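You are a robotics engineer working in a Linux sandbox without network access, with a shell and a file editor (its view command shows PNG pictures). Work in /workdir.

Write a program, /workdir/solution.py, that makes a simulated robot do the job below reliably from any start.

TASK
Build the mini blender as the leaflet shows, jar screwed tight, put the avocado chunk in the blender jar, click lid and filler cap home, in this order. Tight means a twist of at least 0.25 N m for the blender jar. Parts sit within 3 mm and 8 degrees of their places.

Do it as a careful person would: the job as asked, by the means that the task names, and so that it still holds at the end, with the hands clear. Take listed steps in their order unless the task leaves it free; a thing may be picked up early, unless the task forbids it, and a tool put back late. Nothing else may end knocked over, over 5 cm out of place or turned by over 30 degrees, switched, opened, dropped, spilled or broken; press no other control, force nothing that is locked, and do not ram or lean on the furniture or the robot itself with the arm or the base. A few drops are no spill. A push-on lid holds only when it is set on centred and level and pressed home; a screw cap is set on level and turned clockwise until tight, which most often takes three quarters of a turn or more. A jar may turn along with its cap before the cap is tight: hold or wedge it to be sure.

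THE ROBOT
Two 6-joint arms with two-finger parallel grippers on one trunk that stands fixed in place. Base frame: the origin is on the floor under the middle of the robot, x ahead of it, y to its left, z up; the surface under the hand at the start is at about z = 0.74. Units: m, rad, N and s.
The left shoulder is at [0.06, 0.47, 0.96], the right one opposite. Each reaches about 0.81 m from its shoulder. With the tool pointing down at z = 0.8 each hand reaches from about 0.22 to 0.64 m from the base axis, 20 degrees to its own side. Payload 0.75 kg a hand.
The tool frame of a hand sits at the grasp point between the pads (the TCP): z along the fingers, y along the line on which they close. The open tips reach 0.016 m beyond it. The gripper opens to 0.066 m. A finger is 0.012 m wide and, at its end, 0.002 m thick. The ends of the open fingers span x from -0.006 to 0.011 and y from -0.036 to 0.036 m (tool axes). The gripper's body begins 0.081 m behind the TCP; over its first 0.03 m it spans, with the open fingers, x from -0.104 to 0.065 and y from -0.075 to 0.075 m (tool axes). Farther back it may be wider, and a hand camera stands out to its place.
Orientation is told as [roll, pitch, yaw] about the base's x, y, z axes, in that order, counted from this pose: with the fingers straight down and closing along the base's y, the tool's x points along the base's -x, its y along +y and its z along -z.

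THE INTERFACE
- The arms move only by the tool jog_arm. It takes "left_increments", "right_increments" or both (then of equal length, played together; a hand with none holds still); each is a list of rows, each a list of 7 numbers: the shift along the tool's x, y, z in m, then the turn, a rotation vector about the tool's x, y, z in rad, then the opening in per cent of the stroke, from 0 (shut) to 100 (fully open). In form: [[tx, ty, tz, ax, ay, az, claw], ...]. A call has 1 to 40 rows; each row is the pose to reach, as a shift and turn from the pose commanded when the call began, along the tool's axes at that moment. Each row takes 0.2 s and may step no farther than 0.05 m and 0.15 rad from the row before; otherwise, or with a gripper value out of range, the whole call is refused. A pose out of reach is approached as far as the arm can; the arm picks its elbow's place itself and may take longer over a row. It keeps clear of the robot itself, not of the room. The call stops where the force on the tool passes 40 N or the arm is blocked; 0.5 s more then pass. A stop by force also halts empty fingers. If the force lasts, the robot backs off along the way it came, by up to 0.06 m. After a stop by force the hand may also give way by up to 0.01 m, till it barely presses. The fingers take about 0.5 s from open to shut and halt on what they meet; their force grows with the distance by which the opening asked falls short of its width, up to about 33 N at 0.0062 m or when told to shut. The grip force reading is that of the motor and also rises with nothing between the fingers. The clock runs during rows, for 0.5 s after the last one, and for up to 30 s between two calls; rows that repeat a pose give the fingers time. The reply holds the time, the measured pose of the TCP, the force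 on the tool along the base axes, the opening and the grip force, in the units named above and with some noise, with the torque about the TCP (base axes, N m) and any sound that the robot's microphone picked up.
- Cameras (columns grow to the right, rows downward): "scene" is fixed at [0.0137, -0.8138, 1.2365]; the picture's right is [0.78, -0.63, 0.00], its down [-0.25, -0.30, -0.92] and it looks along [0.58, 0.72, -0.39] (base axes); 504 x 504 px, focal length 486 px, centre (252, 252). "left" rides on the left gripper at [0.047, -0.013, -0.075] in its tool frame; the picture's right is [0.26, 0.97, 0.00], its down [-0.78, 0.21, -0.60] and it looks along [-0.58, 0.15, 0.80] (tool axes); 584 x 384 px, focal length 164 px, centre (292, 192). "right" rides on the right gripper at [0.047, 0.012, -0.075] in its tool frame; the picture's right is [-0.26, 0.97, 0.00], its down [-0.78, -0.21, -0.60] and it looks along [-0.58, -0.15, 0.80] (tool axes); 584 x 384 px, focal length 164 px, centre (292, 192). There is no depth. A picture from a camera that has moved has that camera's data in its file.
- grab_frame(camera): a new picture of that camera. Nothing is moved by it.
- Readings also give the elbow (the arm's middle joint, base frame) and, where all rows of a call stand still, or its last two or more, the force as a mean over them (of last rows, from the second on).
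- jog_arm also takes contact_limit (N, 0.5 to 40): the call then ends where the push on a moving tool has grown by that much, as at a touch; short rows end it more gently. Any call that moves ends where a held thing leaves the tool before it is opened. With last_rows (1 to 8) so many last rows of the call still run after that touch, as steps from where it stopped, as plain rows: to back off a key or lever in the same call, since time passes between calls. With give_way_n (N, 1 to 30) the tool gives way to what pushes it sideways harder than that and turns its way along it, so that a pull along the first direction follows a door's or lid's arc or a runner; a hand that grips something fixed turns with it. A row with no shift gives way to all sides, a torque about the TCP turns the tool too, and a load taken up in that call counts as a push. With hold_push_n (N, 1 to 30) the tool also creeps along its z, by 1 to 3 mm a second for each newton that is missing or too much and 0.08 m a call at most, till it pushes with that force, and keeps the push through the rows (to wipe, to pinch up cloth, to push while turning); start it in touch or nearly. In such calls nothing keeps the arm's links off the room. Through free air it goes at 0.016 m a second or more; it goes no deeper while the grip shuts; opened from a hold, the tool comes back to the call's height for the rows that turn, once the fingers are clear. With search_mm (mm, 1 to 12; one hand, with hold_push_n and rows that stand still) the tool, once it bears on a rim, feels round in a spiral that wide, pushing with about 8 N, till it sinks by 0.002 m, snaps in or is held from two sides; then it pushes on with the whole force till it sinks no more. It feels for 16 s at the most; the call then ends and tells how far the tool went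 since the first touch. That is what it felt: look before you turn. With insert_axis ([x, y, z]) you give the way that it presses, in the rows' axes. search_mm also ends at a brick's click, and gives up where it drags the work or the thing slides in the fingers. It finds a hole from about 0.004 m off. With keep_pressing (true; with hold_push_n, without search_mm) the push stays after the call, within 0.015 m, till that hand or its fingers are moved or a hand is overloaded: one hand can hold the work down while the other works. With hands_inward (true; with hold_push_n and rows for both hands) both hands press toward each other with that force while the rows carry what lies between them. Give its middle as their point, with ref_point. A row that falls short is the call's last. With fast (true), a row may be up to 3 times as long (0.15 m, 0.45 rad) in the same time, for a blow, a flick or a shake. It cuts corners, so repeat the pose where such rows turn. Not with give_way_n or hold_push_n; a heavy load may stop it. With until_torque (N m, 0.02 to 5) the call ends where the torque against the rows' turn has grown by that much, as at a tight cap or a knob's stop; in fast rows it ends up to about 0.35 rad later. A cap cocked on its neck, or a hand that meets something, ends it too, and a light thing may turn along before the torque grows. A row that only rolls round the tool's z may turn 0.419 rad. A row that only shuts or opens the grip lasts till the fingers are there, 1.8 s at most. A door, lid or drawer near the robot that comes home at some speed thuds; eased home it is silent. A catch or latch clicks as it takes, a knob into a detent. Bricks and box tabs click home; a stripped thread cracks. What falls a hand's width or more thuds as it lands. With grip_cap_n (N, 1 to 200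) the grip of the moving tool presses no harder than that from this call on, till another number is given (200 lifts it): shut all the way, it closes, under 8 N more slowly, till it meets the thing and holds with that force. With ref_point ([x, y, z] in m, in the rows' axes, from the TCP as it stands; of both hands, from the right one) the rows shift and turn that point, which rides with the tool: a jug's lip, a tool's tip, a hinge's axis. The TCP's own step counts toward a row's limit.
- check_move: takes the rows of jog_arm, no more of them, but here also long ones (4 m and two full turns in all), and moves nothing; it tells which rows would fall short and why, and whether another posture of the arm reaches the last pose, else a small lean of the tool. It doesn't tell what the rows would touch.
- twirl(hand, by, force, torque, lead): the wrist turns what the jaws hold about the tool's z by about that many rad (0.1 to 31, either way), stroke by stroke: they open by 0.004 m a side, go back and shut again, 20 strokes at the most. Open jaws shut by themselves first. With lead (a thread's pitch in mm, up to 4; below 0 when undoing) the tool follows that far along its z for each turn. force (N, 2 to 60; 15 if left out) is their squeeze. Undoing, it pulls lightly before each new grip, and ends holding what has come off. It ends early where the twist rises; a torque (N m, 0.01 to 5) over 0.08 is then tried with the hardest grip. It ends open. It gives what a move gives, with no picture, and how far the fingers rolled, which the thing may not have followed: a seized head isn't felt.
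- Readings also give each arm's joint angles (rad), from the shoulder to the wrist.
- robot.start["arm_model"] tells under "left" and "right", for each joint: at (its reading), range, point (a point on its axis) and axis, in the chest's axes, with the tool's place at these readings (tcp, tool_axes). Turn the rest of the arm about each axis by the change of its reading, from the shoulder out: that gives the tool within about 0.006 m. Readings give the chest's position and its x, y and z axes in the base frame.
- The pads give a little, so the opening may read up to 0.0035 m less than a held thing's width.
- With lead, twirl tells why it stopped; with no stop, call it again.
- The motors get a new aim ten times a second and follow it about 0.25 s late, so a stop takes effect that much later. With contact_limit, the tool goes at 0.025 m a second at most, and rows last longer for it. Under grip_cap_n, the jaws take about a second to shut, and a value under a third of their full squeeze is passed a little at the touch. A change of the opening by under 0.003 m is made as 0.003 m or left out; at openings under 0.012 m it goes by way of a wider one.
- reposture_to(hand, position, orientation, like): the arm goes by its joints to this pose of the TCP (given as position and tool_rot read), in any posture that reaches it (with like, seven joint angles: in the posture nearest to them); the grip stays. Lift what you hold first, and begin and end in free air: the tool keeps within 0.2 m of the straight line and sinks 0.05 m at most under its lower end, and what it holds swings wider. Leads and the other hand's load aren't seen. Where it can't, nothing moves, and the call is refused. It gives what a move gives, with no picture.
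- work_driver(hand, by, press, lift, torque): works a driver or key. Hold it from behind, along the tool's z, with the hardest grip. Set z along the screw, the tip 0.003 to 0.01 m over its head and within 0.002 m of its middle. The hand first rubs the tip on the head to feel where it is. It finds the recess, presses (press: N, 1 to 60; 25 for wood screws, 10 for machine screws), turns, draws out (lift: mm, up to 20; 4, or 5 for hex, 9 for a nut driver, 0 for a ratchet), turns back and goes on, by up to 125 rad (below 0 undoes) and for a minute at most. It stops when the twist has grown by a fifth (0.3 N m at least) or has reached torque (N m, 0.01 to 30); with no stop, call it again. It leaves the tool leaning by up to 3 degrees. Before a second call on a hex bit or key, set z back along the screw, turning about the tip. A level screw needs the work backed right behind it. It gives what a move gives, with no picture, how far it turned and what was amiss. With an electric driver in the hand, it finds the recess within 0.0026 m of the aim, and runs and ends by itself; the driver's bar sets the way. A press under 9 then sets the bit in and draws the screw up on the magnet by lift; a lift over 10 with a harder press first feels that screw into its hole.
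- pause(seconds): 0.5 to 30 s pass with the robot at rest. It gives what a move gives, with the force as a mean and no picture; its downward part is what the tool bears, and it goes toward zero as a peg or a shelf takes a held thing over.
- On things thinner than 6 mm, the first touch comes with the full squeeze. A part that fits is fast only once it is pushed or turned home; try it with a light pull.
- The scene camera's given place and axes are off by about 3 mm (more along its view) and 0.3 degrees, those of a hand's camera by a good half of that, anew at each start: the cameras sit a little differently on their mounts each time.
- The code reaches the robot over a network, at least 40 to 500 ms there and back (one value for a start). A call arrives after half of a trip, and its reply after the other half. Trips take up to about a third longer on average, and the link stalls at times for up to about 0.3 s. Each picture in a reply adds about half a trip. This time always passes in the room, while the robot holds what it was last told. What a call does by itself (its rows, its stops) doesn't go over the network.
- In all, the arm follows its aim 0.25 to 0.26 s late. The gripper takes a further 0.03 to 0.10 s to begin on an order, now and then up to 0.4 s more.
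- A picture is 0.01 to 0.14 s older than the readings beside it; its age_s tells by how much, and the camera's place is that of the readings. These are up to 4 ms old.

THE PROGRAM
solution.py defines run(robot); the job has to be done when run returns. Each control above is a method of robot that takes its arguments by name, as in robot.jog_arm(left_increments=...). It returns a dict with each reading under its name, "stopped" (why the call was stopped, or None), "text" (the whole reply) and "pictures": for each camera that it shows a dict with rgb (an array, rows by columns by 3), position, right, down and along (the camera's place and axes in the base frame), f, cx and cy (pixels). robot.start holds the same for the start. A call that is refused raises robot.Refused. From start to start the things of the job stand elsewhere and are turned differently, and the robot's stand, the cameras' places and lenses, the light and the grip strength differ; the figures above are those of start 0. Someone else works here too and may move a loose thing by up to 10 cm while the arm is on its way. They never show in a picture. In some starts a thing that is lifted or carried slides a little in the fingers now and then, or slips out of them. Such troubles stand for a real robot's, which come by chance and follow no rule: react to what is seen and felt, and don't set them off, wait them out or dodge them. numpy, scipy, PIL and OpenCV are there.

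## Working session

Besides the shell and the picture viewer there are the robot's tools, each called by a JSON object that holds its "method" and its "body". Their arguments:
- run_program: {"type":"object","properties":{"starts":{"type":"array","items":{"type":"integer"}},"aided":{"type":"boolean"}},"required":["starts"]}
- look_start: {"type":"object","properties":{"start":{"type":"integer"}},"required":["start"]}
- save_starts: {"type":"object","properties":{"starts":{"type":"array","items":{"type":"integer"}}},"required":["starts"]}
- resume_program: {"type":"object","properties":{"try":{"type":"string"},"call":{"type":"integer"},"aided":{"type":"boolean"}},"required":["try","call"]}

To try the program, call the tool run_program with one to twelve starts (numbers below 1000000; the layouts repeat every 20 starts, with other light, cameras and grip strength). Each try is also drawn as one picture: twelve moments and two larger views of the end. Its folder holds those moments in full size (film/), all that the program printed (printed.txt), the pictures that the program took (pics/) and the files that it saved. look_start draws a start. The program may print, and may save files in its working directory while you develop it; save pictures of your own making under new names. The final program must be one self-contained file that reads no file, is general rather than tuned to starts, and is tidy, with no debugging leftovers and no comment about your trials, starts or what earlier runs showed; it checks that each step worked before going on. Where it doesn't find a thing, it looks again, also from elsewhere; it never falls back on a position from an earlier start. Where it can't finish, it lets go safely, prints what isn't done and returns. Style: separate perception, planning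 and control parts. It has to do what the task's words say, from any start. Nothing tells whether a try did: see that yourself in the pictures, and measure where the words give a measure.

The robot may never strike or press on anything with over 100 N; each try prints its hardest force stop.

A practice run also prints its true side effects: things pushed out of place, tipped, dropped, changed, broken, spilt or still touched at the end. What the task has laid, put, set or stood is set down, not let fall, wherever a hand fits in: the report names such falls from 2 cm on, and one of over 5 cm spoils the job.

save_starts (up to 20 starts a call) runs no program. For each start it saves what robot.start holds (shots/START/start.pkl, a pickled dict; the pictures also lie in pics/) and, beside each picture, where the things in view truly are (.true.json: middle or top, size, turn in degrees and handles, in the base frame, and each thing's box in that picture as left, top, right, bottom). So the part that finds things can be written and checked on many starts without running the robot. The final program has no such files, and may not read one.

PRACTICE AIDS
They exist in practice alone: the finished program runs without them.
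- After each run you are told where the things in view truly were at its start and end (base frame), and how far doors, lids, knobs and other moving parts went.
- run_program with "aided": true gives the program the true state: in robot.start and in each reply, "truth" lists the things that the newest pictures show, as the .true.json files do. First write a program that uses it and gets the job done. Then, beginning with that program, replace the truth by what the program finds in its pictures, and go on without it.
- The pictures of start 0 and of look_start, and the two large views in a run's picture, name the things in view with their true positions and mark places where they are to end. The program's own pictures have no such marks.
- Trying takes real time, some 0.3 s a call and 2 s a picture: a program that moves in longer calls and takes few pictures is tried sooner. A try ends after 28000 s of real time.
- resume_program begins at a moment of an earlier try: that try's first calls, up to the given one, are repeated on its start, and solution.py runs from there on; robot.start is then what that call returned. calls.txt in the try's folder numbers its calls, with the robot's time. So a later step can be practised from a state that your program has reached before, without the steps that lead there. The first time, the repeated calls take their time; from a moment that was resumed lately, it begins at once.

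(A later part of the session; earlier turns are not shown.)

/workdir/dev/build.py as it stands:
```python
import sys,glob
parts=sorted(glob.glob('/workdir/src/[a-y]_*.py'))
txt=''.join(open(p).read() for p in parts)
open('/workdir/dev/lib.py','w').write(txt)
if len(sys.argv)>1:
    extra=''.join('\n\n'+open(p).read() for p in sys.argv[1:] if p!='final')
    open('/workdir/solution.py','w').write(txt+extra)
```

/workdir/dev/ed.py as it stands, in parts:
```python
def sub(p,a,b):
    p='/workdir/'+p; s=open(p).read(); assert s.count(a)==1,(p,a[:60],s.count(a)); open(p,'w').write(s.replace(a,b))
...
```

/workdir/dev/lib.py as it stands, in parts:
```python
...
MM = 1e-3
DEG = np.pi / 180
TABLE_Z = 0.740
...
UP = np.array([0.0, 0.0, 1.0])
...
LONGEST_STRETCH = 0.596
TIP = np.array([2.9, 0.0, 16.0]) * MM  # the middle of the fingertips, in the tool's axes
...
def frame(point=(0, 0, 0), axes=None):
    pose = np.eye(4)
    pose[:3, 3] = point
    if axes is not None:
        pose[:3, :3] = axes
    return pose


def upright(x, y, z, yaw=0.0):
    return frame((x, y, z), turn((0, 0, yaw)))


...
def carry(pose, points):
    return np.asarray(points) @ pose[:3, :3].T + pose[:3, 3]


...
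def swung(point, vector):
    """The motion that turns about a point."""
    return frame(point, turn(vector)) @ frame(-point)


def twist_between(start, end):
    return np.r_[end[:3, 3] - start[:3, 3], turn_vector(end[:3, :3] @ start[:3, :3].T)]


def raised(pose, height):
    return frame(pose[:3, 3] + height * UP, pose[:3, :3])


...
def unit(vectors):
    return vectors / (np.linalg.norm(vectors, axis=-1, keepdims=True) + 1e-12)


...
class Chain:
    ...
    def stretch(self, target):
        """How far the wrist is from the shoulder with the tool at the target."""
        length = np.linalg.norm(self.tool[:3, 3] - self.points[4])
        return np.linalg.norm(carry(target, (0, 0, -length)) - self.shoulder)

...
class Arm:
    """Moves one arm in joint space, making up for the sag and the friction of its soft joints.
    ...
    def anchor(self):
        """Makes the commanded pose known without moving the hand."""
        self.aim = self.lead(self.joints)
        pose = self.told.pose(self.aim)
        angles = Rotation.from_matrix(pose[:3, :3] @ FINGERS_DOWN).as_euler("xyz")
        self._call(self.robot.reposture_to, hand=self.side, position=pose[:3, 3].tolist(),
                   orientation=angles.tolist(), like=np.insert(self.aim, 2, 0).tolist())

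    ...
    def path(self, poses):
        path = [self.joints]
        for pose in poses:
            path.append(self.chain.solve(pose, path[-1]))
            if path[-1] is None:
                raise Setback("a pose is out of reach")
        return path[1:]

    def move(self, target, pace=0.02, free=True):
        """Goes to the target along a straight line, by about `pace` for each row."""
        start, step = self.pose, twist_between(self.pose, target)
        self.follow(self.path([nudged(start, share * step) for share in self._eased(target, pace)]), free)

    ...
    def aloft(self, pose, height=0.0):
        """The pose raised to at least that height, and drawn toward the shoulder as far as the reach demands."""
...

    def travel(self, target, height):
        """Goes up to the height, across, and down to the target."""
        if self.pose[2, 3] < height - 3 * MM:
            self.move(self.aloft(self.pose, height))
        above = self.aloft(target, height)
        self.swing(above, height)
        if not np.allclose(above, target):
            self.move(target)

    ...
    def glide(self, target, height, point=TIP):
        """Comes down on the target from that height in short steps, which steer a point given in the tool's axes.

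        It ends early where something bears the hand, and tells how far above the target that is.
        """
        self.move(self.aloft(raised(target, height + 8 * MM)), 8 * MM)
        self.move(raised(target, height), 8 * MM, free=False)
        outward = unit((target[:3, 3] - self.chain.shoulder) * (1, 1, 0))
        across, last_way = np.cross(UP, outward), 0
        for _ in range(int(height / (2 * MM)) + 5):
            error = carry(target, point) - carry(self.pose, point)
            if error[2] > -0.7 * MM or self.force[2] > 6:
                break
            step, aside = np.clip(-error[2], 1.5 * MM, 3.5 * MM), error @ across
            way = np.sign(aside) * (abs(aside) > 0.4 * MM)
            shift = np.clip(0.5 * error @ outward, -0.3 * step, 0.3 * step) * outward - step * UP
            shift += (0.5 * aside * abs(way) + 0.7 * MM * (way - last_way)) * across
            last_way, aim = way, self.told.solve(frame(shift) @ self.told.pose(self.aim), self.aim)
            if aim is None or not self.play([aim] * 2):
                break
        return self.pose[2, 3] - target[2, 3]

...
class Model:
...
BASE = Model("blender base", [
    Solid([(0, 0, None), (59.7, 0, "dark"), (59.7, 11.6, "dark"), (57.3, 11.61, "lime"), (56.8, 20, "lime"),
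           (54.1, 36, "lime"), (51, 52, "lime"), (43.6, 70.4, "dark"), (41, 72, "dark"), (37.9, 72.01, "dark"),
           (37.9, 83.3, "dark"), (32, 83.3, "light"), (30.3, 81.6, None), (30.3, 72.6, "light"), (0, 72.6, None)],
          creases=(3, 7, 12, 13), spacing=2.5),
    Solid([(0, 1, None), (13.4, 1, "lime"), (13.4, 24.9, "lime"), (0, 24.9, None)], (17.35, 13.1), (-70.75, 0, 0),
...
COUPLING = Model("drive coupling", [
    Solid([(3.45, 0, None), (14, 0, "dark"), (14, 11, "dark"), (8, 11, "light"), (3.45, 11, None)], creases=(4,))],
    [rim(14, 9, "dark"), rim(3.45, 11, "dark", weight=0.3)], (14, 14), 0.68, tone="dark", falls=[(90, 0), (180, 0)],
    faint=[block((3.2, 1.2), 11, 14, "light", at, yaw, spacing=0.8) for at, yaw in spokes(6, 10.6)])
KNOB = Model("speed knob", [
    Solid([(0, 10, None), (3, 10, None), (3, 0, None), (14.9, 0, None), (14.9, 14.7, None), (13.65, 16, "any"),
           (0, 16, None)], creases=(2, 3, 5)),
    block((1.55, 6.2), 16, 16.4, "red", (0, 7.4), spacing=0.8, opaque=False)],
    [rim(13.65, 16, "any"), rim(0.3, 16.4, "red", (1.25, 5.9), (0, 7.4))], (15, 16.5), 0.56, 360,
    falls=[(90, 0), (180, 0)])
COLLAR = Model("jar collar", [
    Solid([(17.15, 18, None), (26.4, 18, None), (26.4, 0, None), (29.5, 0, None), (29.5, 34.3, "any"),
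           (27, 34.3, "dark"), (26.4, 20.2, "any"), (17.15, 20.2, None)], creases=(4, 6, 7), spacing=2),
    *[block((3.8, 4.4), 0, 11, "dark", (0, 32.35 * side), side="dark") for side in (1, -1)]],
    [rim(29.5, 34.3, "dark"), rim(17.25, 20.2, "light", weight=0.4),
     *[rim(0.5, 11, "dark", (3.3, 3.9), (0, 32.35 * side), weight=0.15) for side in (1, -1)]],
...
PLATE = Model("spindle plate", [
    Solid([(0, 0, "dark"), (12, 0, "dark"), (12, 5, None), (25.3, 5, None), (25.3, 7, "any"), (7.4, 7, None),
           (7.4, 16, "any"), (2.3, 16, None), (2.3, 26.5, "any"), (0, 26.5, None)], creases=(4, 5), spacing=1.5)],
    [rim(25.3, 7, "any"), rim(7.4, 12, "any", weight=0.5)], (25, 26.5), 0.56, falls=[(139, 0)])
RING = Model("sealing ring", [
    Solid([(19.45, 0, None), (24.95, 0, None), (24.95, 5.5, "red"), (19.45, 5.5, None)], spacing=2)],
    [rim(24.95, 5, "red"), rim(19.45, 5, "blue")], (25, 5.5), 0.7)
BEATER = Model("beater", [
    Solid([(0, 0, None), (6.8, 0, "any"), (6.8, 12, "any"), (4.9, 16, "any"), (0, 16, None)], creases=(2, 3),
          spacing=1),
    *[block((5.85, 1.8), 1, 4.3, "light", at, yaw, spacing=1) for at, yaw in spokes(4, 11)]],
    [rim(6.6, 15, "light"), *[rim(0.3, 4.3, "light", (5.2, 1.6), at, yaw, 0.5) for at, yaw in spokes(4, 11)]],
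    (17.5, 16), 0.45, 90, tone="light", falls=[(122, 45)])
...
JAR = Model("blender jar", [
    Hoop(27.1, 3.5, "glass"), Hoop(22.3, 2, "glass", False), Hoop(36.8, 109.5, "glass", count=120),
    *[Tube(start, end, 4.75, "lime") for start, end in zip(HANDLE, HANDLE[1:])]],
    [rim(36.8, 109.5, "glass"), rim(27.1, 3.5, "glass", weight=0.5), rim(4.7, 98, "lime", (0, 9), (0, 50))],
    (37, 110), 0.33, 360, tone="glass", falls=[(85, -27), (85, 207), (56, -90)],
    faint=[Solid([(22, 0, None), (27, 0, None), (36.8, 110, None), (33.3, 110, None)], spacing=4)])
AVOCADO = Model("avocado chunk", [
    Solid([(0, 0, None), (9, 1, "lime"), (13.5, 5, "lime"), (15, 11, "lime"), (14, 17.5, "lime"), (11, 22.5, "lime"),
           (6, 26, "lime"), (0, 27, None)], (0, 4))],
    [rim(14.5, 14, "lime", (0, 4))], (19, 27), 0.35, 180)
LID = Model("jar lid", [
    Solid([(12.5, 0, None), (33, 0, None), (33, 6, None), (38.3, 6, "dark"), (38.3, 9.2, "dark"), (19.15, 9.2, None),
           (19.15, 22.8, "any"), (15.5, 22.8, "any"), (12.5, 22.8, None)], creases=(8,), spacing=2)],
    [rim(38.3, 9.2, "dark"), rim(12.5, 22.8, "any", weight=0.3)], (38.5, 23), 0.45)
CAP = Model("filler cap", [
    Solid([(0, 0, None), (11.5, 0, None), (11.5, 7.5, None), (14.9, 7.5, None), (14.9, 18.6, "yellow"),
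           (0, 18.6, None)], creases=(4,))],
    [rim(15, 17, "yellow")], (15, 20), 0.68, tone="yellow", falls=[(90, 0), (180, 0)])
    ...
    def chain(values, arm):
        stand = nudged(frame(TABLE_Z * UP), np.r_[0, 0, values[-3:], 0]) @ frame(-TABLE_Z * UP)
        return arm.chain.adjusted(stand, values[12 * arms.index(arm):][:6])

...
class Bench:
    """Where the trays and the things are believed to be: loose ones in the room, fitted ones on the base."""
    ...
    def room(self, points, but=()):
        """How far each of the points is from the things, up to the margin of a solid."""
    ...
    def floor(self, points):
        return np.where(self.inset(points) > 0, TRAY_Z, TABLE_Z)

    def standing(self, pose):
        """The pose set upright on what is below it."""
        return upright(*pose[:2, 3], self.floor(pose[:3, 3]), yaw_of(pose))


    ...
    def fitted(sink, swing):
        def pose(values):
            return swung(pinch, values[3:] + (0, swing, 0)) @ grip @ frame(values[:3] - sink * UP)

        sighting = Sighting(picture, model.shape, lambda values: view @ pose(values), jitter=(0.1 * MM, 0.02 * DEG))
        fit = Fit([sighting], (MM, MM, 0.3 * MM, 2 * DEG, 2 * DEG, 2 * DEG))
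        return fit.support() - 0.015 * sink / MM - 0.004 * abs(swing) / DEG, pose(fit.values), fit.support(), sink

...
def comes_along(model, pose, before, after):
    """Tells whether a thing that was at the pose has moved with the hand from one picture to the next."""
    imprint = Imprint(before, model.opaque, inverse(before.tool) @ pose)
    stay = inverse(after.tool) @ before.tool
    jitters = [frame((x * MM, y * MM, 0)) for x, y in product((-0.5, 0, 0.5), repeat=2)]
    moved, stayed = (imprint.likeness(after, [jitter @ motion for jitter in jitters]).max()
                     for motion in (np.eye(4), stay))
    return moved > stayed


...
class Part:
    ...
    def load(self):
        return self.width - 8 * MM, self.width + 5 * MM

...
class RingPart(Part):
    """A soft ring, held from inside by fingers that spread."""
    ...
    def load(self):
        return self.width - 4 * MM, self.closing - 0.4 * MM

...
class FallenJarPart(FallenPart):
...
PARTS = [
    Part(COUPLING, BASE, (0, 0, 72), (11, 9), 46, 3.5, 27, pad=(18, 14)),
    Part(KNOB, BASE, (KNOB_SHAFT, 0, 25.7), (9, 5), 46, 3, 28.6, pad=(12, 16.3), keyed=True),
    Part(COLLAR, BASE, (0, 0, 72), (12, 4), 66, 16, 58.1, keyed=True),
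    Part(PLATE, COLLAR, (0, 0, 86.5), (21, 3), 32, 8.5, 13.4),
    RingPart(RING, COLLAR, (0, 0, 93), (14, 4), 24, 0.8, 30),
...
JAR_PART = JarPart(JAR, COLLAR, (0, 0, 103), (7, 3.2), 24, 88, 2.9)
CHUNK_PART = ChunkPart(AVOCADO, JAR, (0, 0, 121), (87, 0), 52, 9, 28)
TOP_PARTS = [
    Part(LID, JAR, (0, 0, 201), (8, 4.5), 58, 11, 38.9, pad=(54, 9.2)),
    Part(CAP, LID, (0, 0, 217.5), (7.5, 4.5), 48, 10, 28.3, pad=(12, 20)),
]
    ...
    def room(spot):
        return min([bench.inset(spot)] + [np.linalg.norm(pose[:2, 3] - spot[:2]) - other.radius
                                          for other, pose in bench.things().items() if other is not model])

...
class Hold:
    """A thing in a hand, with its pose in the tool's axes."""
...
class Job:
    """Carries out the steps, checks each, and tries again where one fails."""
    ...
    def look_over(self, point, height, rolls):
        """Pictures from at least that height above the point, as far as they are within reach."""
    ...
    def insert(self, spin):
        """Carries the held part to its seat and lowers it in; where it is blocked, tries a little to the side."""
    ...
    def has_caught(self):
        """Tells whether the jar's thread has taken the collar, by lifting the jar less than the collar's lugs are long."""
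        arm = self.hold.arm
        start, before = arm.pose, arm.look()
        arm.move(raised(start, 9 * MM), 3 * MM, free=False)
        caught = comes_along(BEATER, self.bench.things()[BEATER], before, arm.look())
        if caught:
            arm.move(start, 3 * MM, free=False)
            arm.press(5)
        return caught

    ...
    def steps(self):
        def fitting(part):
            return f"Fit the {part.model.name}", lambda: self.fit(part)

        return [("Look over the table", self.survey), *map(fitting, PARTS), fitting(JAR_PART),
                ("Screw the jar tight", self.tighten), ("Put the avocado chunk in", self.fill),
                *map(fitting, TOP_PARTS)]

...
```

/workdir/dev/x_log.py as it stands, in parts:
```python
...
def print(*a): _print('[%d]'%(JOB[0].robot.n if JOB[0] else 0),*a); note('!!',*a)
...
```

View /tmp/a.png

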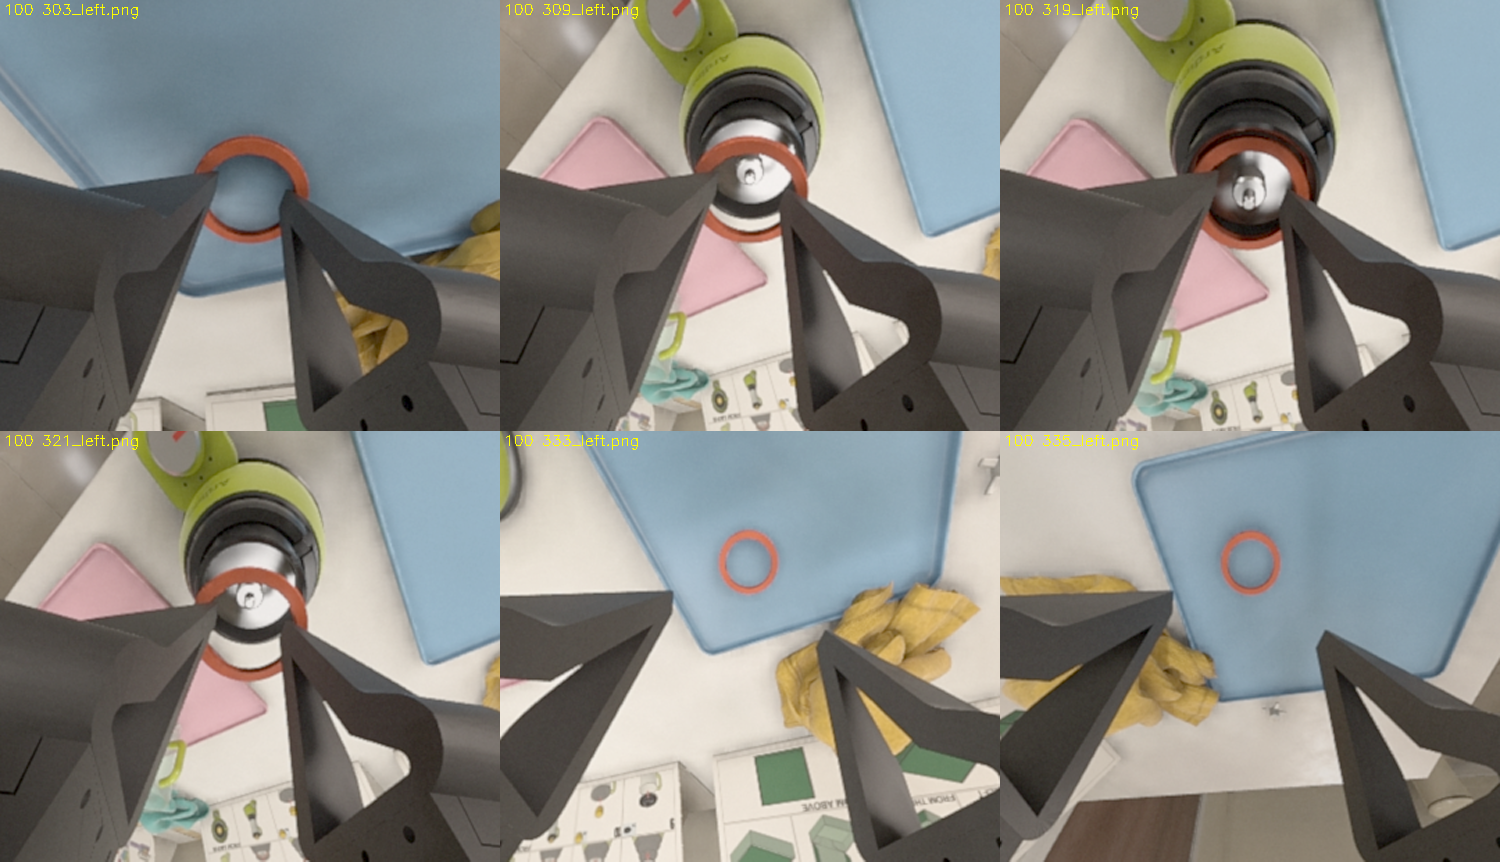

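```bash
cd /workdir; cat > /tmp/e.py <<'E'
import sys; sys.path.insert(0,'/workdir/dev')
from ed import *
b,e,f,g='src/b_control.py','src/e_scene.py','src/f_plan.py','src/g_job.py'
sub(e,"product((-0.5, 0, 0.5), repeat=2)","product((-0.8, 0, 0.8), repeat=2)")
sub(g,"Tells whether the jar's thread has taken the collar, by lifting the jar less than the collar's lugs are long.","Tells whether the jar's thread holds the collar, by lifting it less far than the collar's lugs reach.")
sub(b,'''    def travel(self, target, height):''','''    def leant(self, pose, point, lift):
        """The pose leant outward about a point in the tool's axes, as far as the reach up to that lift demands."""
        pivot = carry(pose, point)
        step = swung(pivot, 0.5 * DEG * unit(np.cross(pivot - self.chain.shoulder, UP)))
        for _ in range(30):
            if max(map(self.chain.stretch, (pose, raised(pose, lift)))) < LONGEST_STRETCH:
                break
            pose = step @ pose
        return pose

    def travel(self, target, height):''')
sub(b,'''        self.move(self.aloft(raised(target, height + 8 * MM)), 8 * MM)
''','''        target = self.leant(target, point, height)
        self.move(self.aloft(raised(target, height + 8 * MM)), 8 * MM)
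''')
E
python3 /tmp/e.py; python3 dev/build.py dev/x_log.py; cat > dev/fuzz.py <<'E'
# kinematic run of the whole job with moved things and swung grips: fuzz.py SEED0 COUNT
import sys; sys.path.insert(0,'/workdir/dev')
import lib; from lib import *; import pickle,json,glob,time,traceback,collections
np.set_printoptions(precision=0,suppress=True)
NAMES={'drive coupling':COUPLING,'speed knob':KNOB,'jar collar':COLLAR,'spindle plate':PLATE,'sealing ring':RING,'blunt beater':BEATER,'jar lid':LID,'filler cap':CAP,'mini blender base':BASE,'blender jar':JAR,'avocado chunk':AVOCADO}
class R: pass
class P:
    def hide(s,*a): pass
W={}
def play(a,aims,**k):
    a.joints=a.aim=aims[-1]; a.force=np.zeros(3)
    if a.chain.stretch(a.pose)>0.6: W['far']=max(W.get('far',0),a.chain.stretch(a.pose))
    return True
Arm.play=play; Arm.lead=lambda a,j,w=0:j; Arm.anchor=lambda a:setattr(a,'aim',a.joints); Arm.look=lambda a:P(); Arm.bear=lambda a,j,*r:j
def press(a,f): a.clicks+=f>=15
Arm.press=press; Arm.twist=property(lambda a:W.setdefault('tw',[0]).append(0) or 0.6*(len(W['tw'])>30))
_glide=Arm.glide
def glide(a,t,h,p=TIP):
    l=a.leant(t,p,h); ang=np.linalg.norm(twist_between(t,l)[3:])/DEG
    if ang>3: W['log'].append('lean%.0f:%s'%(ang,W['step']))
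    _glide(a,t,h,p); a.joints=a.aim=a.path([raised(l,3*MM*(W['step']=='tight'))])[0]; return 0.0
Arm.glide=glide
_lower=Arm.lower
Arm.lower=lambda a,t,h,p=TIP:(_lower(a,t,h,p),0.0)[1]
def set_fingers(a,w,s=200): a.width=W['w'] if W.get('w') and (w==0 or w==RingPart.closing) else w
Arm.set_fingers=set_fingers
_take=Job.take
def take(j,arm,part,hand):
    W['w']=part.width; _take(j,arm,part,hand); W['w']=None
Job.take=take
_draw=Job.draw_base
def draw(j): W['w']=54*MM; _draw(j); W['w']=None
Job.draw_base=draw
Hold.memorise=lambda h,p:(setattr(h,'slide',np.zeros(2)),setattr(h,'first',h.grip)); Hold.measure=lambda h:None
def look(h,touched=False):
    if h.part.model is not JAR and rng.random()<0.15: h.grip=swung(h.part.pinch,(0,rng.normal(0,6)*DEG,0))@h.grip
    return P()
Hold.look=look
lib.measure=lambda m,p,pics,**k:(frame(np.r_[rng.normal(0,1.5*MM,2),0])@p,1.0)
Job.watch=lambda j,*a:True; Job.inspect=lambda j,*a:True; Job.is_filled=lambda j,a:True
def find(j,m): j.look_over(j.bench.loose[m][:3,3],0.14,(0,100,-100)); j.look_over(j.bench.loose[m][:3,3],0.1,(-50,50,150)); j.bench.lost.discard(m); W['log'].append('find:'+m.name.split()[-1])
Job.find=find
def entered(j):
    j.hold.look(); ok=rng.random()<0.7
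    if ok and j.hold.part.pad is not None: j.hold.arm.clicks+=1
    return ok
Job.has_entered=entered
_fill=Job.fill
def fill(j):
    sf=Arm.set_fingers; _fill(j)
stat=collections.Counter()
for seed in range(int(sys.argv[1]),int(sys.argv[1])+int(sys.argv[2])):
    rng=np.random.default_rng(seed); s=seed%20; W.clear(); W['log']=[]
    r=R(); r.start=pickle.load(open(f'/workdir/shots/{s}/start.pkl','rb')); j=Job(r); d={}
    for f in glob.glob(f'/workdir/shots/{s}/pics/*.true.json'):
        T=json.load(open(f)); T=T if isinstance(T,list) else T.get('things',T); d.update({t['name']:t for t in T if 'centre' in t})
    b=j.bench=Bench([upright(*d[n]['centre'][:2],TABLE_Z,(d[n]['yaw']+90)*DEG) for n in('blue drying tray','pink drying tray')])
    for n,m in NAMES.items():
        if n in d: t=d[n]; b.loose[m]=upright(*t['centre'][:2],b.floor(np.array(t['centre'])),(t['yaw']+90)*DEG)@frame((0.021*(m is BASE),-0.016*(m is JAR),0))
    for a in j.arms: a.anchor()
    for name,step in j.steps()[1:]:
        W['step']=name.split()[-1]; m=next((m for m in NAMES.values() if name.endswith(m.name)),AVOCADO if 'avoc' in name else None)
        if m is not None and m not in b.loose: b.fitted[m]=frame({p.model:p for p in PARTS+TOP_PARTS+[JAR_PART,CHUNK_PART]}[m].seat); continue
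        moved=''
        if m is not None and rng.random()<0.5:
            for _ in range(100):
                a=rng.uniform(0,7); q=b.standing(frame(rng.uniform(0.05,0.1)*np.array([np.cos(a),np.sin(a),0]))@b.loose[m]@upright(0,0,0,rng.normal(0,0.3))); c=carry(q,m.corners)
                if b.room(c,[m]).min()>4*MM and b.trays[0][0,3]-0.16<c[:,0].min() and c[:,0].max()<b.trays[0][0,3]+0.17: b.loose[m]=q; moved='%s'%(1000*q[:2,3]); break
        try:
            step(); stat['ok']+=1
        except Exception as e:
            tb=traceback.extract_tb(sys.exc_info()[2]); stat[str(e)]+=1
            W['log'].append('FAIL %s %s %r %s'%(W['step'],moved,e,'>'.join(t.name for t in tb[2:] if t.name not in('<lambda>',))))
            j.hold=None; b.loose.pop(m,None)
            for a in j.arms: a.load=None; a.joints=a.aim=a.chain.home
            if m not in(None,AVOCADO): b.fitted[m]=frame({p.model:p for p in PARTS+TOP_PARTS+[JAR_PART]}[m].seat)
    if W['log'] or W.get('far'): print(seed,W.get('far',''),*W['log'],flush=True)
print(stat)
E
cd dev; time (python3 fuzz.py 0 20 > /tmp/o1 2>&1 & python3 fuzz.py 20 20 > /tmp/o2 2>&1; wait); cat /tmp/o1 /tmp/o2 | cut -c1-330
```

```text
0  lean9:coupling
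8  find:knob
11  lean3:cap lean12:cap
14  lean4:cap
15  lean9:ring lean5:beater
Counter({'ok': 220})
28  find:knob
34  FAIL coupling [453. 245.] Setback('no arm can take it') fit>fetch>approach>planned>rearrange>approach>plan_setting
Counter({'ok': 219, 'no arm can take it': 1})
real	3m47.373s
user	7m21.285s
sys	0m6.620s
```

```bash
cd /workdir; cat > dev/x_quick.py <<'E'
_find2=Job.find
def find2(j,m):
    try: _find2(j,m)
    except Setback as e:
        if 'not to be found' in str(e): raise RuntimeError(str(e))
        raise
Job.find=find2
E
python3 dev/build.py dev/x_log.py dev/x_quick.py
```

```text
(no output)
```

{"method": "run_program", "body": {"starts": [90,91,92,93,94,95,96,97,98,99], "aided": true}}

```text
start 90: the program ran to its end; ended at 989 s after 629 calls; force stops 0; side effects: none; picture: runs/053_start90/film.png
truly, at the start (base frame, m): jar collar middle [0.4, 0.297, 0.762], turned -30.0 degrees; spindle plate middle [0.495, 0.402, 0.758], turned -70.0 degrees; sealing ring middle [0.487, 0.295, 0.748], turned -90.0 degrees; drive coupling middle [0.32, 0.287, 0.751], turned -90.0 degrees; speed knob middle [0.405, 0.482, 0.748], turned -102.0 degrees; blunt beater middle [0.352, 0.391, 0.752], turned -139.0 degrees; blender jar middle [0.471, -0.111, 0.799], turned -77.0 degrees; avocado chunk middle [0.321, -0.057, 0.757], turned 128.0 degrees; blender jar top [0.474, -0.125, 0.759], turned 103.0 degrees; jar lid middle [0.383, -0.151, 0.755], turned -77.0 degrees; filler cap middle [0.307, -0.179, 0.754], turned -77.0 degrees; pink drying tray middle [0.391, -0.098, 0.746], turned -77.0 degrees; mini blender base middle [0.445, 0.122, 0.782], turned -90.0 degrees; blue drying tray middle [0.405, 0.347, 0.747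], turned -90.0 degrees
truly, at the end (base frame, m): jar collar middle [0.36, 0.092, 0.829], turned -89.0 degrees; spindle plate middle [0.36, 0.092, 0.84], turned -112.0 degrees; sealing ring middle [0.359, 0.091, 0.835], turned -117.0 degrees; speed knob middle [0.281, 0.092, 0.774], turned -89.0 degrees; blunt beater middle [0.36, 0.092, 0.853], turned -177.0 degrees; blender jar middle [0.374, 0.094, 0.893], turned -173.0 degrees; avocado chunk middle [0.351, 0.084, 0.873], turned 144.0 degrees; blender jar top [0.36, 0.092, 0.853], turned 7.0 degrees; jar lid middle [0.36, 0.092, 0.953], turned -90.0 degrees; filler cap middle [0.36, 0.092, 0.968], turned -31.0 degrees; blue drying tray middle [0.405, 0.347, 0.747], turned -90.0 degrees; brush cushion middle [0.483, -0.597, 0.746], turned -5.0 degrees; hair towel middle [0.602, -0.361, 0.761], its own corners [[0.678, -0.285, 0.743], [0.61, -0.342, 0.743], [0.463, -0.307, 0.778], [0.566, -0.484, 0.746]], 28% lying open; yellow t-shirt middle [0.621, 0.383, 0.771], its own corners (two of the hem, then the upper outer ends) [[0.701, 0.387, 0.741], [0.629, 0.379, 0.741], [0.573, 0.481, 0.741], [0.677, 0.306, 0.741]], the middle of its top edge [0.538, 0.406, 0.746], 21% lying open
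[629] The job is done.

start 91: the program ran to its end; ended at 1167 s after 618 calls; force stops 0; side effects: none; picture: runs/053_start91/film.png
truly, at the start (base frame, m): jar collar middle [0.45, 0.147, 0.762], turned -30.0 degrees; spindle plate middle [0.545, 0.252, 0.758], turned -70.0 degrees; sealing ring middle [0.537, 0.145, 0.748], turned -90.0 degrees; drive coupling middle [0.37, 0.137, 0.751], turned -90.0 degrees; speed knob middle [0.522, 0.347, 0.748], turned 164.0 degrees; blunt beater middle [0.384, 0.244, 0.752], turned -79.0 degrees; blender jar middle [0.485, -0.288, 0.799], turned -91.0 degrees; avocado chunk middle [0.351, -0.2, 0.757], turned 114.0 degrees; blender jar top [0.485, -0.303, 0.759], turned 89.0 degrees; jar lid middle [0.39, -0.307, 0.755], turned -91.0 degrees; filler cap middle [0.309, -0.316, 0.754], turned -91.0 degrees; mini blender base middle [0.495, -0.028, 0.782], turned -90.0 degrees; blue drying tray middle [0.455, 0.197, 0.747], turned -90.0 degrees; pink drying tray middle [0.41, -0.257, 0.746], turned -91.0 degrees; yellow t-shirt middle [0.671, 0.233, 0.771], its own corners (two of the hem, then the upper outer ends) [[0.751, 0.237, 0.741], [0.679, 0.229, 0.741], [0.623, 0.331, 0.741], [0.727, 0.156, 0.741]], the middle of its top edge [0.588, 0.256, 0.746], 21% lying open
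truly, at the end (base frame, m): jar collar middle [0.371, -0.014, 0.829], turned -91.0 degrees; spindle plate middle [0.371, -0.015, 0.84], turned -102.0 degrees; sealing ring middle [0.371, -0.014, 0.835], turned -109.0 degrees; speed knob middle [0.292, -0.013, 0.774], turned -92.0 degrees; blunt beater middle [0.371, -0.015, 0.853], turned -106.0 degrees; blender jar middle [0.386, -0.013, 0.893], turned -173.0 degrees; avocado chunk middle [0.363, -0.005, 0.872], turned 54.0 degrees; blender jar top [0.371, -0.014, 0.853], turned 7.0 degrees; jar lid middle [0.371, -0.014, 0.953], turned -62.0 degrees; filler cap middle [0.371, -0.014, 0.968], turned -31.0 degrees; pink drying tray middle [0.41, -0.257, 0.746], turned -91.0 degrees
[618] The job is done.

start 92: the program ran to its end; ended at 1285 s after 734 calls; force stops 0; side effects: none; picture: runs/053_start92/film.png
truly, at the start (base frame, m): jar collar middle [0.4, 0.097, 0.762], turned -30.0 degrees; spindle plate middle [0.495, 0.202, 0.758], turned -70.0 degrees; sealing ring middle [0.487, 0.095, 0.748], turned -90.0 degrees; drive coupling middle [0.32, 0.087, 0.751], turned -90.0 degrees; speed knob middle [0.291, 0.164, 0.752], turned 153.0 degrees; blunt beater middle [0.387, 0.298, 0.748], turned 79.0 degrees; blender jar middle [0.468, -0.306, 0.799], turned -83.0 degrees; avocado chunk middle [0.324, -0.238, 0.757], turned 122.0 degrees; blender jar top [0.47, -0.321, 0.759], turned 97.0 degrees; jar lid middle [0.376, -0.338, 0.755], turned -83.0 degrees; filler cap middle [0.298, -0.358, 0.754], turned -83.0 degrees; pink drying tray middle [0.39, -0.286, 0.746], turned -83.0 degrees; blue drying tray middle [0.405, 0.147, 0.747], turned -90.0 degrees; mini blender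 base middle [0.445, -0.078, 0.782], turned -90.0 degrees; hair towel middle [0.602, -0.561, 0.761], its own corners [[0.678, -0.485, 0.743], [0.61, -0.542, 0.743], [0.463, -0.507, 0.778], [0.566, -0.684, 0.746]], 28% lying open
truly, at the end (base frame, m): jar collar middle [0.357, -0.036, 0.829], turned -94.0 degrees; spindle plate middle [0.357, -0.036, 0.84], turned -107.0 degrees; sealing ring middle [0.357, -0.036, 0.835], turned -113.0 degrees; speed knob middle [0.278, -0.033, 0.774], turned -92.0 degrees; blunt beater middle [0.357, -0.036, 0.853], turned 39.0 degrees; blender jar middle [0.369, -0.028, 0.893], turned -147.0 degrees; avocado chunk middle [0.345, -0.035, 0.871], turned 76.0 degrees; blender jar top [0.357, -0.036, 0.853], turned 33.0 degrees; jar lid middle [0.357, -0.036, 0.953], turned -55.0 degrees; filler cap middle [0.357, -0.036, 0.968], turned -55.0 degrees; pink drying tray middle [0.39, -0.286, 0.746], turned -83.0 degrees; hair towel middle [0.602, -0.561, 0.761], its own corners [[0.678, -0.485, 0.743], [0.61, -0.542, 0.743], [0.463, -0.507, 0.778], [0.566, -0.684, 0.746]], 28% lying open
[361] Fit the blender jar: it slid in the fingers.
[547] Put the avocado chunk in: it slipped out of the fingers.
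[734] The job is done.

start 93: the program ran to its end; ended at 1049 s after 620 calls; force stops 0; side effects: none; picture: runs/053_start93/film.png
truly, at the start (base frame, m): jar collar middle [0.45, 0.247, 0.762], turned -30.0 degrees; spindle plate middle [0.545, 0.352, 0.758], turned -70.0 degrees; sealing ring middle [0.537, 0.245, 0.748], turned -90.0 degrees; drive coupling middle [0.37, 0.237, 0.751], turned -90.0 degrees; speed knob middle [0.293, 0.324, 0.748], turned -156.0 degrees; blunt beater middle [0.39, 0.448, 0.748], turned -53.0 degrees; blender jar middle [0.521, -0.18, 0.799], turned -86.0 degrees; avocado chunk middle [0.381, -0.102, 0.757], turned 119.0 degrees; blender jar top [0.522, -0.194, 0.759], turned 94.0 degrees; jar lid middle [0.427, -0.206, 0.755], turned -86.0 degrees; filler cap middle [0.348, -0.221, 0.754], turned -86.0 degrees; pink drying tray middle [0.444, -0.154, 0.746], turned -86.0 degrees; mini blender base middle [0.495, 0.072, 0.782], turned -90.0 degrees; blue drying tray middle [0.455, 0.297, 0.747], turned -90.0 degrees
truly, at the end (base frame, m): jar collar middle [0.369, 0.032, 0.829], turned -88.0 degrees; spindle plate middle [0.369, 0.032, 0.84], turned -110.0 degrees; sealing ring middle [0.369, 0.032, 0.835], turned -116.0 degrees; speed knob middle [0.29, 0.029, 0.774], turned -89.0 degrees; blunt beater middle [0.369, 0.032, 0.853], turned -100.0 degrees; blender jar middle [0.379, 0.02, 0.893], turned 129.0 degrees; avocado chunk middle [0.374, 0.042, 0.874], turned -146.0 degrees; blender jar top [0.369, 0.032, 0.853], turned -51.0 degrees; jar lid middle [0.369, 0.032, 0.953], turned -68.0 degrees; filler cap middle [0.369, 0.032, 0.968], turned -25.0 degrees; blue drying tray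 middle [0.455, 0.297, 0.747], turned -90.0 degrees; brush cushion middle [0.533, -0.647, 0.746], turned -5.0 degrees
[620] The job is done.

start 94: the program ran to its end; ended at 1226 s after 631 calls; force stops 0; side effects: none; picture: runs/053_start94/film.png
truly, at the start (base frame, m): jar collar middle [0.45, 0.247, 0.762], turned -30.0 degrees; spindle plate middle [0.545, 0.352, 0.758], turned -70.0 degrees; sealing ring middle [0.537, 0.245, 0.748], turned -90.0 degrees; drive coupling middle [0.37, 0.237, 0.751], turned -90.0 degrees; speed knob middle [0.47, 0.342, 0.753], turned -171.0 degrees; blunt beater middle [0.351, 0.444, 0.748], turned -51.0 degrees; blender jar middle [0.529, -0.16, 0.799], turned -89.0 degrees; avocado chunk middle [0.393, -0.075, 0.757], turned 116.0 degrees; blender jar top [0.529, -0.175, 0.759], turned 91.0 degrees; jar lid middle [0.434, -0.181, 0.755], turned -89.0 degrees; filler cap middle [0.354, -0.192, 0.754], turned -89.0 degrees; blue drying tray middle [0.455, 0.297, 0.747], turned -90.0 degrees; pink drying tray middle [0.453, -0.131, 0.746], turned -89.0 degrees; mini blender base middle [0.495, 0.072, 0.782], turned -90.0 degrees; yellow t-shirt middle [0.671, 0.333, 0.771], its own corners (two of the hem, then the upper outer ends) [[0.751, 0.337, 0.741], [0.679, 0.329, 0.741], [0.623, 0.431, 0.741], [0.727, 0.256, 0.741]], the middle of its top edge [0.588, 0.356, 0.746], 21% lying open
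truly, at the end (base frame, m): jar collar middle [0.369, 0.054, 0.829], turned -89.0 degrees; spindle plate middle [0.369, 0.054, 0.84], turned -115.0 degrees; sealing ring middle [0.369, 0.053, 0.835], turned -125.0 degrees; speed knob middle [0.29, 0.053, 0.774], turned -90.0 degrees; blunt beater middle [0.369, 0.054, 0.853], turned -105.0 degrees; blender jar middle [0.382, 0.049, 0.893], turned 158.0 degrees; avocado chunk middle [0.372, 0.064, 0.874], turned -123.0 degrees; blender jar top [0.369, 0.054, 0.853], turned -22.0 degrees; jar lid middle [0.369, 0.054, 0.953], turned -104.0 degrees; filler cap middle [0.369, 0.054, 0.968], turned -29.0 degrees; blue drying tray middle [0.455, 0.297, 0.747], turned -90.0 degrees; brush cushion middle [0.533, -0.647, 0.746], turned -5.0 degrees
[631] The job is done.

start 95: the program ran to its end; ended at 967 s after 631 calls; force stops 0; side effects: none; picture: runs/053_start95/film.png
truly, at the start (base frame, m): jar collar middle [0.45, 0.147, 0.762], turned -30.0 degrees; spindle plate middle [0.545, 0.252, 0.758], turned -70.0 degrees; sealing ring middle [0.537, 0.145, 0.748], turned -90.0 degrees; drive coupling middle [0.37, 0.137, 0.751], turned -90.0 degrees; speed knob middle [0.342, 0.35, 0.748], turned -87.0 degrees; blunt beater middle [0.297, 0.265, 0.748], turned 175.0 degrees; blender jar middle [0.514, -0.261, 0.799], turned -90.0 degrees; avocado chunk middle [0.38, -0.175, 0.757], turned 115.0 degrees; blender jar top [0.514, -0.276, 0.759], turned 90.0 degrees; jar lid middle [0.419, -0.281, 0.755], turned -90.0 degrees; filler cap middle [0.339, -0.291, 0.754], turned -90.0 degrees; blue drying tray middle [0.455, 0.197, 0.747], turned -90.0 degrees; mini blender base middle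 [0.495, -0.028, 0.782], turned -90.0 degrees; pink drying tray middle [0.44, -0.231, 0.746], turned -90.0 degrees; yellow t-shirt middle [0.671, 0.233, 0.772], its own corners (two of the hem, then the upper outer ends) [[0.751, 0.237, 0.741], [0.679, 0.229, 0.741], [0.623, 0.331, 0.741], [0.727, 0.156, 0.741]], the middle of its top edge [0.588, 0.256, 0.746], 21% lying open
truly, at the end (base frame, m): jar collar middle [0.363, -0.017, 0.829], turned -90.0 degrees; spindle plate middle [0.363, -0.017, 0.84], turned -97.0 degrees; sealing ring middle [0.362, -0.018, 0.835], turned -125.0 degrees; speed knob middle [0.285, -0.016, 0.774], turned -91.0 degrees; blunt beater middle [0.363, -0.017, 0.854], turned 137.0 degrees; blender jar middle [0.377, -0.011, 0.893], turned -159.0 degrees; avocado chunk middle [0.362, -0.017, 0.876], turned -121.0 degrees; blender jar top [0.363, -0.017, 0.853], turned 21.0 degrees; jar lid middle [0.363, -0.017, 0.953], turned -61.0 degrees; filler cap middle [0.363, -0.017, 0.968], turned -61.0 degrees; pink drying tray middle [0.44, -0.231, 0.746], turned -90.0 degrees
[631] The job is done.

start 96: the program ran to its end; ended at 975 s after 620 calls; force stops 0; side effects: none; picture: runs/053_start96/film.png
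truly, at the start (base frame, m): jar collar middle [0.45, 0.247, 0.762], turned -30.0 degrees; spindle plate middle [0.545, 0.352, 0.758], turned -70.0 degrees; sealing ring middle [0.537, 0.245, 0.748], turned -90.0 degrees; drive coupling middle [0.37, 0.237, 0.751], turned -90.0 degrees; speed knob middle [0.374, 0.329, 0.752], turned -29.0 degrees; blunt beater middle [0.318, 0.426, 0.748], turned 175.0 degrees; blender jar middle [0.506, -0.171, 0.799], turned -92.0 degrees; avocado chunk middle [0.374, -0.08, 0.757], turned 113.0 degrees; blender jar top [0.505, -0.186, 0.759], turned 88.0 degrees; jar lid middle [0.41, -0.188, 0.755], turned -92.0 degrees; filler cap middle [0.33, -0.195, 0.754], turned -92.0 degrees; pink drying tray middle [0.432, -0.138, 0.746], turned -92.0 degrees; mini blender base middle [0.495, 0.072, 0.782], turned -90.0 degrees; blue drying tray middle [0.455, 0.297, 0.747], turned -90.0 degrees
truly, at the end (base frame, m): jar collar middle [0.365, 0.049, 0.829], turned -91.0 degrees; spindle plate middle [0.365, 0.048, 0.84], turned -116.0 degrees; sealing ring middle [0.365, 0.048, 0.835], turned -117.0 degrees; speed knob middle [0.287, 0.049, 0.774], turned -91.0 degrees; blunt beater middle [0.365, 0.048, 0.853], turned 144.0 degrees; blender jar middle [0.372, 0.035, 0.893], turned 114.0 degrees; avocado chunk middle [0.369, 0.056, 0.874], turned 83.0 degrees; blender jar top [0.365, 0.049, 0.853], turned -66.0 degrees; jar lid middle [0.365, 0.049, 0.953], turned -110.0 degrees; filler cap middle [0.365, 0.049, 0.968], turned -34.0 degrees; blue drying tray middle [0.455, 0.297, 0.747], turned -90.0 degrees; brush cushion middle [0.533, -0.647, 0.746], turned -5.0 degrees
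[620] The job is done.

start 97: the program ran to its end; ended at 939 s after 633 calls; force stops 0; side effects: none; picture: runs/053_start97/film.png
truly, at the start (base frame, m): jar collar middle [0.45, 0.097, 0.762], turned -30.0 degrees; spindle plate middle [0.545, 0.202, 0.758], turned -70.0 degrees; sealing ring middle [0.537, 0.095, 0.748], turned -90.0 degrees; drive coupling middle [0.37, 0.087, 0.751], turned -90.0 degrees; speed knob middle [0.417, 0.298, 0.748], turned 174.0 degrees; blunt beater middle [0.373, 0.199, 0.752], turned -145.0 degrees; blender jar middle [0.507, -0.321, 0.799], turned -85.0 degrees; avocado chunk middle [0.366, -0.246, 0.757], turned 120.0 degrees; blender jar top [0.508, -0.336, 0.759], turned 95.0 degrees; jar lid middle [0.414, -0.349, 0.755], turned -85.0 degrees; filler cap middle [0.335, -0.365, 0.754], turned -85.0 degrees; pink drying tray middle [0.43, -0.297, 0.746], turned -85.0 degrees; blue drying tray middle [0.455, 0.147, 0.747], turned -90.0 degrees; mini blender base middle [0.495, -0.078, 0.782], turned -90.0 degrees
truly, at the end (base frame, m): jar collar middle [0.368, -0.044, 0.829], turned -93.0 degrees; spindle plate middle [0.369, -0.044, 0.84], turned -99.0 degrees; sealing ring middle [0.369, -0.045, 0.835], turned -108.0 degrees; speed knob middle [0.289, -0.04, 0.774], turned -94.0 degrees; blunt beater middle [0.369, -0.044, 0.853], turned -165.0 degrees; blender jar middle [0.38, -0.035, 0.893], turned -145.0 degrees; avocado chunk middle [0.361, -0.034, 0.872], turned 55.0 degrees; blender jar top [0.368, -0.044, 0.853], turned 35.0 degrees; jar lid middle [0.368, -0.044, 0.953], turned -57.0 degrees; filler cap middle [0.368, -0.044, 0.968], turned -56.0 degrees; pink drying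 tray middle [0.43, -0.297, 0.746], turned -85.0 degrees
[633] The job is done.

start 98: the program ran to its end; ended at 1009 s after 634 calls; force stops 0; side effects: none; picture: runs/053_start98/film.png
truly, at the start (base frame, m): jar collar middle [0.5, 0.247, 0.762], turned -30.0 degrees; spindle plate middle [0.595, 0.352, 0.758], turned -70.0 degrees; sealing ring middle [0.587, 0.245, 0.748], turned -90.0 degrees; drive coupling middle [0.42, 0.237, 0.751], turned -90.0 degrees; speed knob middle [0.54, 0.45, 0.748], turned 80.0 degrees; blunt beater middle [0.473, 0.378, 0.753], turned 2.0 degrees; blender jar middle [0.542, -0.16, 0.799], turned -92.0 degrees; avocado chunk middle [0.41, -0.069, 0.757], turned 113.0 degrees; blender jar top [0.541, -0.175, 0.759], turned 88.0 degrees; jar lid middle [0.446, -0.176, 0.755], turned -92.0 degrees; filler cap middle [0.366, -0.183, 0.754], turned -92.0 degrees; mini blender base middle [0.545, 0.072, 0.782], turned -90.0 degrees; blue drying tray middle [0.505, 0.297, 0.747], turned -90.0 degrees; pink drying tray middle [0.468, -0.127, 0.746], turned -92.0 degrees
truly, at the end (base frame, m): jar collar middle [0.413, 0.063, 0.829], turned -89.0 degrees; spindle plate middle [0.413, 0.063, 0.84], turned -110.0 degrees; sealing ring middle [0.413, 0.062, 0.835], turned -120.0 degrees; speed knob middle [0.335, 0.061, 0.774], turned -88.0 degrees; blunt beater middle [0.413, 0.063, 0.853], turned -29.0 degrees; blender jar middle [0.428, 0.062, 0.893], turned 174.0 degrees; avocado chunk middle [0.417, 0.072, 0.873], turned -112.0 degrees; blender jar top [0.413, 0.063, 0.853], turned -6.0 degrees; jar lid middle [0.413, 0.063, 0.953], turned -46.0 degrees; filler cap middle [0.413, 0.063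, 0.968], turned -29.0 degrees; blue drying tray middle [0.506, 0.297, 0.747], turned -90.0 degrees
[634] The job is done.

start 99: the program ran to its end; ended at 1127 s after 718 calls; force stops 0; side effects: none; picture: runs/053_start99/film.png
truly, at the start (base frame, m): jar collar middle [0.45, 0.197, 0.762], turned -30.0 degrees; spindle plate middle [0.545, 0.302, 0.758], turned -70.0 degrees; sealing ring middle [0.537, 0.195, 0.748], turned -90.0 degrees; drive coupling middle [0.37, 0.187, 0.751], turned -90.0 degrees; speed knob middle [0.294, 0.335, 0.748], turned 90.0 degrees; blunt beater middle [0.411, 0.402, 0.748], turned -39.0 degrees; blender jar middle [0.524, -0.241, 0.799], turned -94.0 degrees; avocado chunk middle [0.396, -0.145, 0.757], turned 111.0 degrees; blender jar top [0.523, -0.256, 0.759], turned 86.0 degrees; jar lid middle [0.428, -0.254, 0.755], turned -94.0 degrees; filler cap middle [0.347, -0.258, 0.754], turned -94.0 degrees; pink drying tray middle [0.451, -0.205, 0.746], turned -94.0 degrees; blue drying tray middle [0.455, 0.247, 0.747], turned -90.0 degrees; mini blender base middle [0.495, 0.022, 0.782], turned -90.0 degrees
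truly, at the end (base frame, m): jar collar middle [0.368, -0.009, 0.829], turned -85.0 degrees; spindle plate middle [0.369, -0.009, 0.84], turned -112.0 degrees; sealing ring middle [0.369, -0.009, 0.835], turned -115.0 degrees; speed knob middle [0.29, -0.015, 0.774], turned -85.0 degrees; blunt beater middle [0.369, -0.009, 0.853], turned -84.0 degrees; blender jar middle [0.383, -0.01, 0.893], turned 177.0 degrees; avocado chunk middle [0.374, 0.0, 0.874], turned -113.0 degrees; blender jar top [0.368, -0.009, 0.853], turned -3.0 degrees; jar lid middle [0.368, -0.009, 0.953], turned -74.0 degrees; filler cap middle [0.368, -0.009, 0.968], turned -74.0 degrees; blue drying tray middle [0.455, 0.247, 0.747], turned -90.0 degrees; pink drying tray middle [0.451, -0.205, 0.746], turned -94.0 degrees
[196] Fit the jar collar: it slipped out of the fingers.
[400] Fit the blender jar: it slid in the fingers.
[718] The job is done.
```

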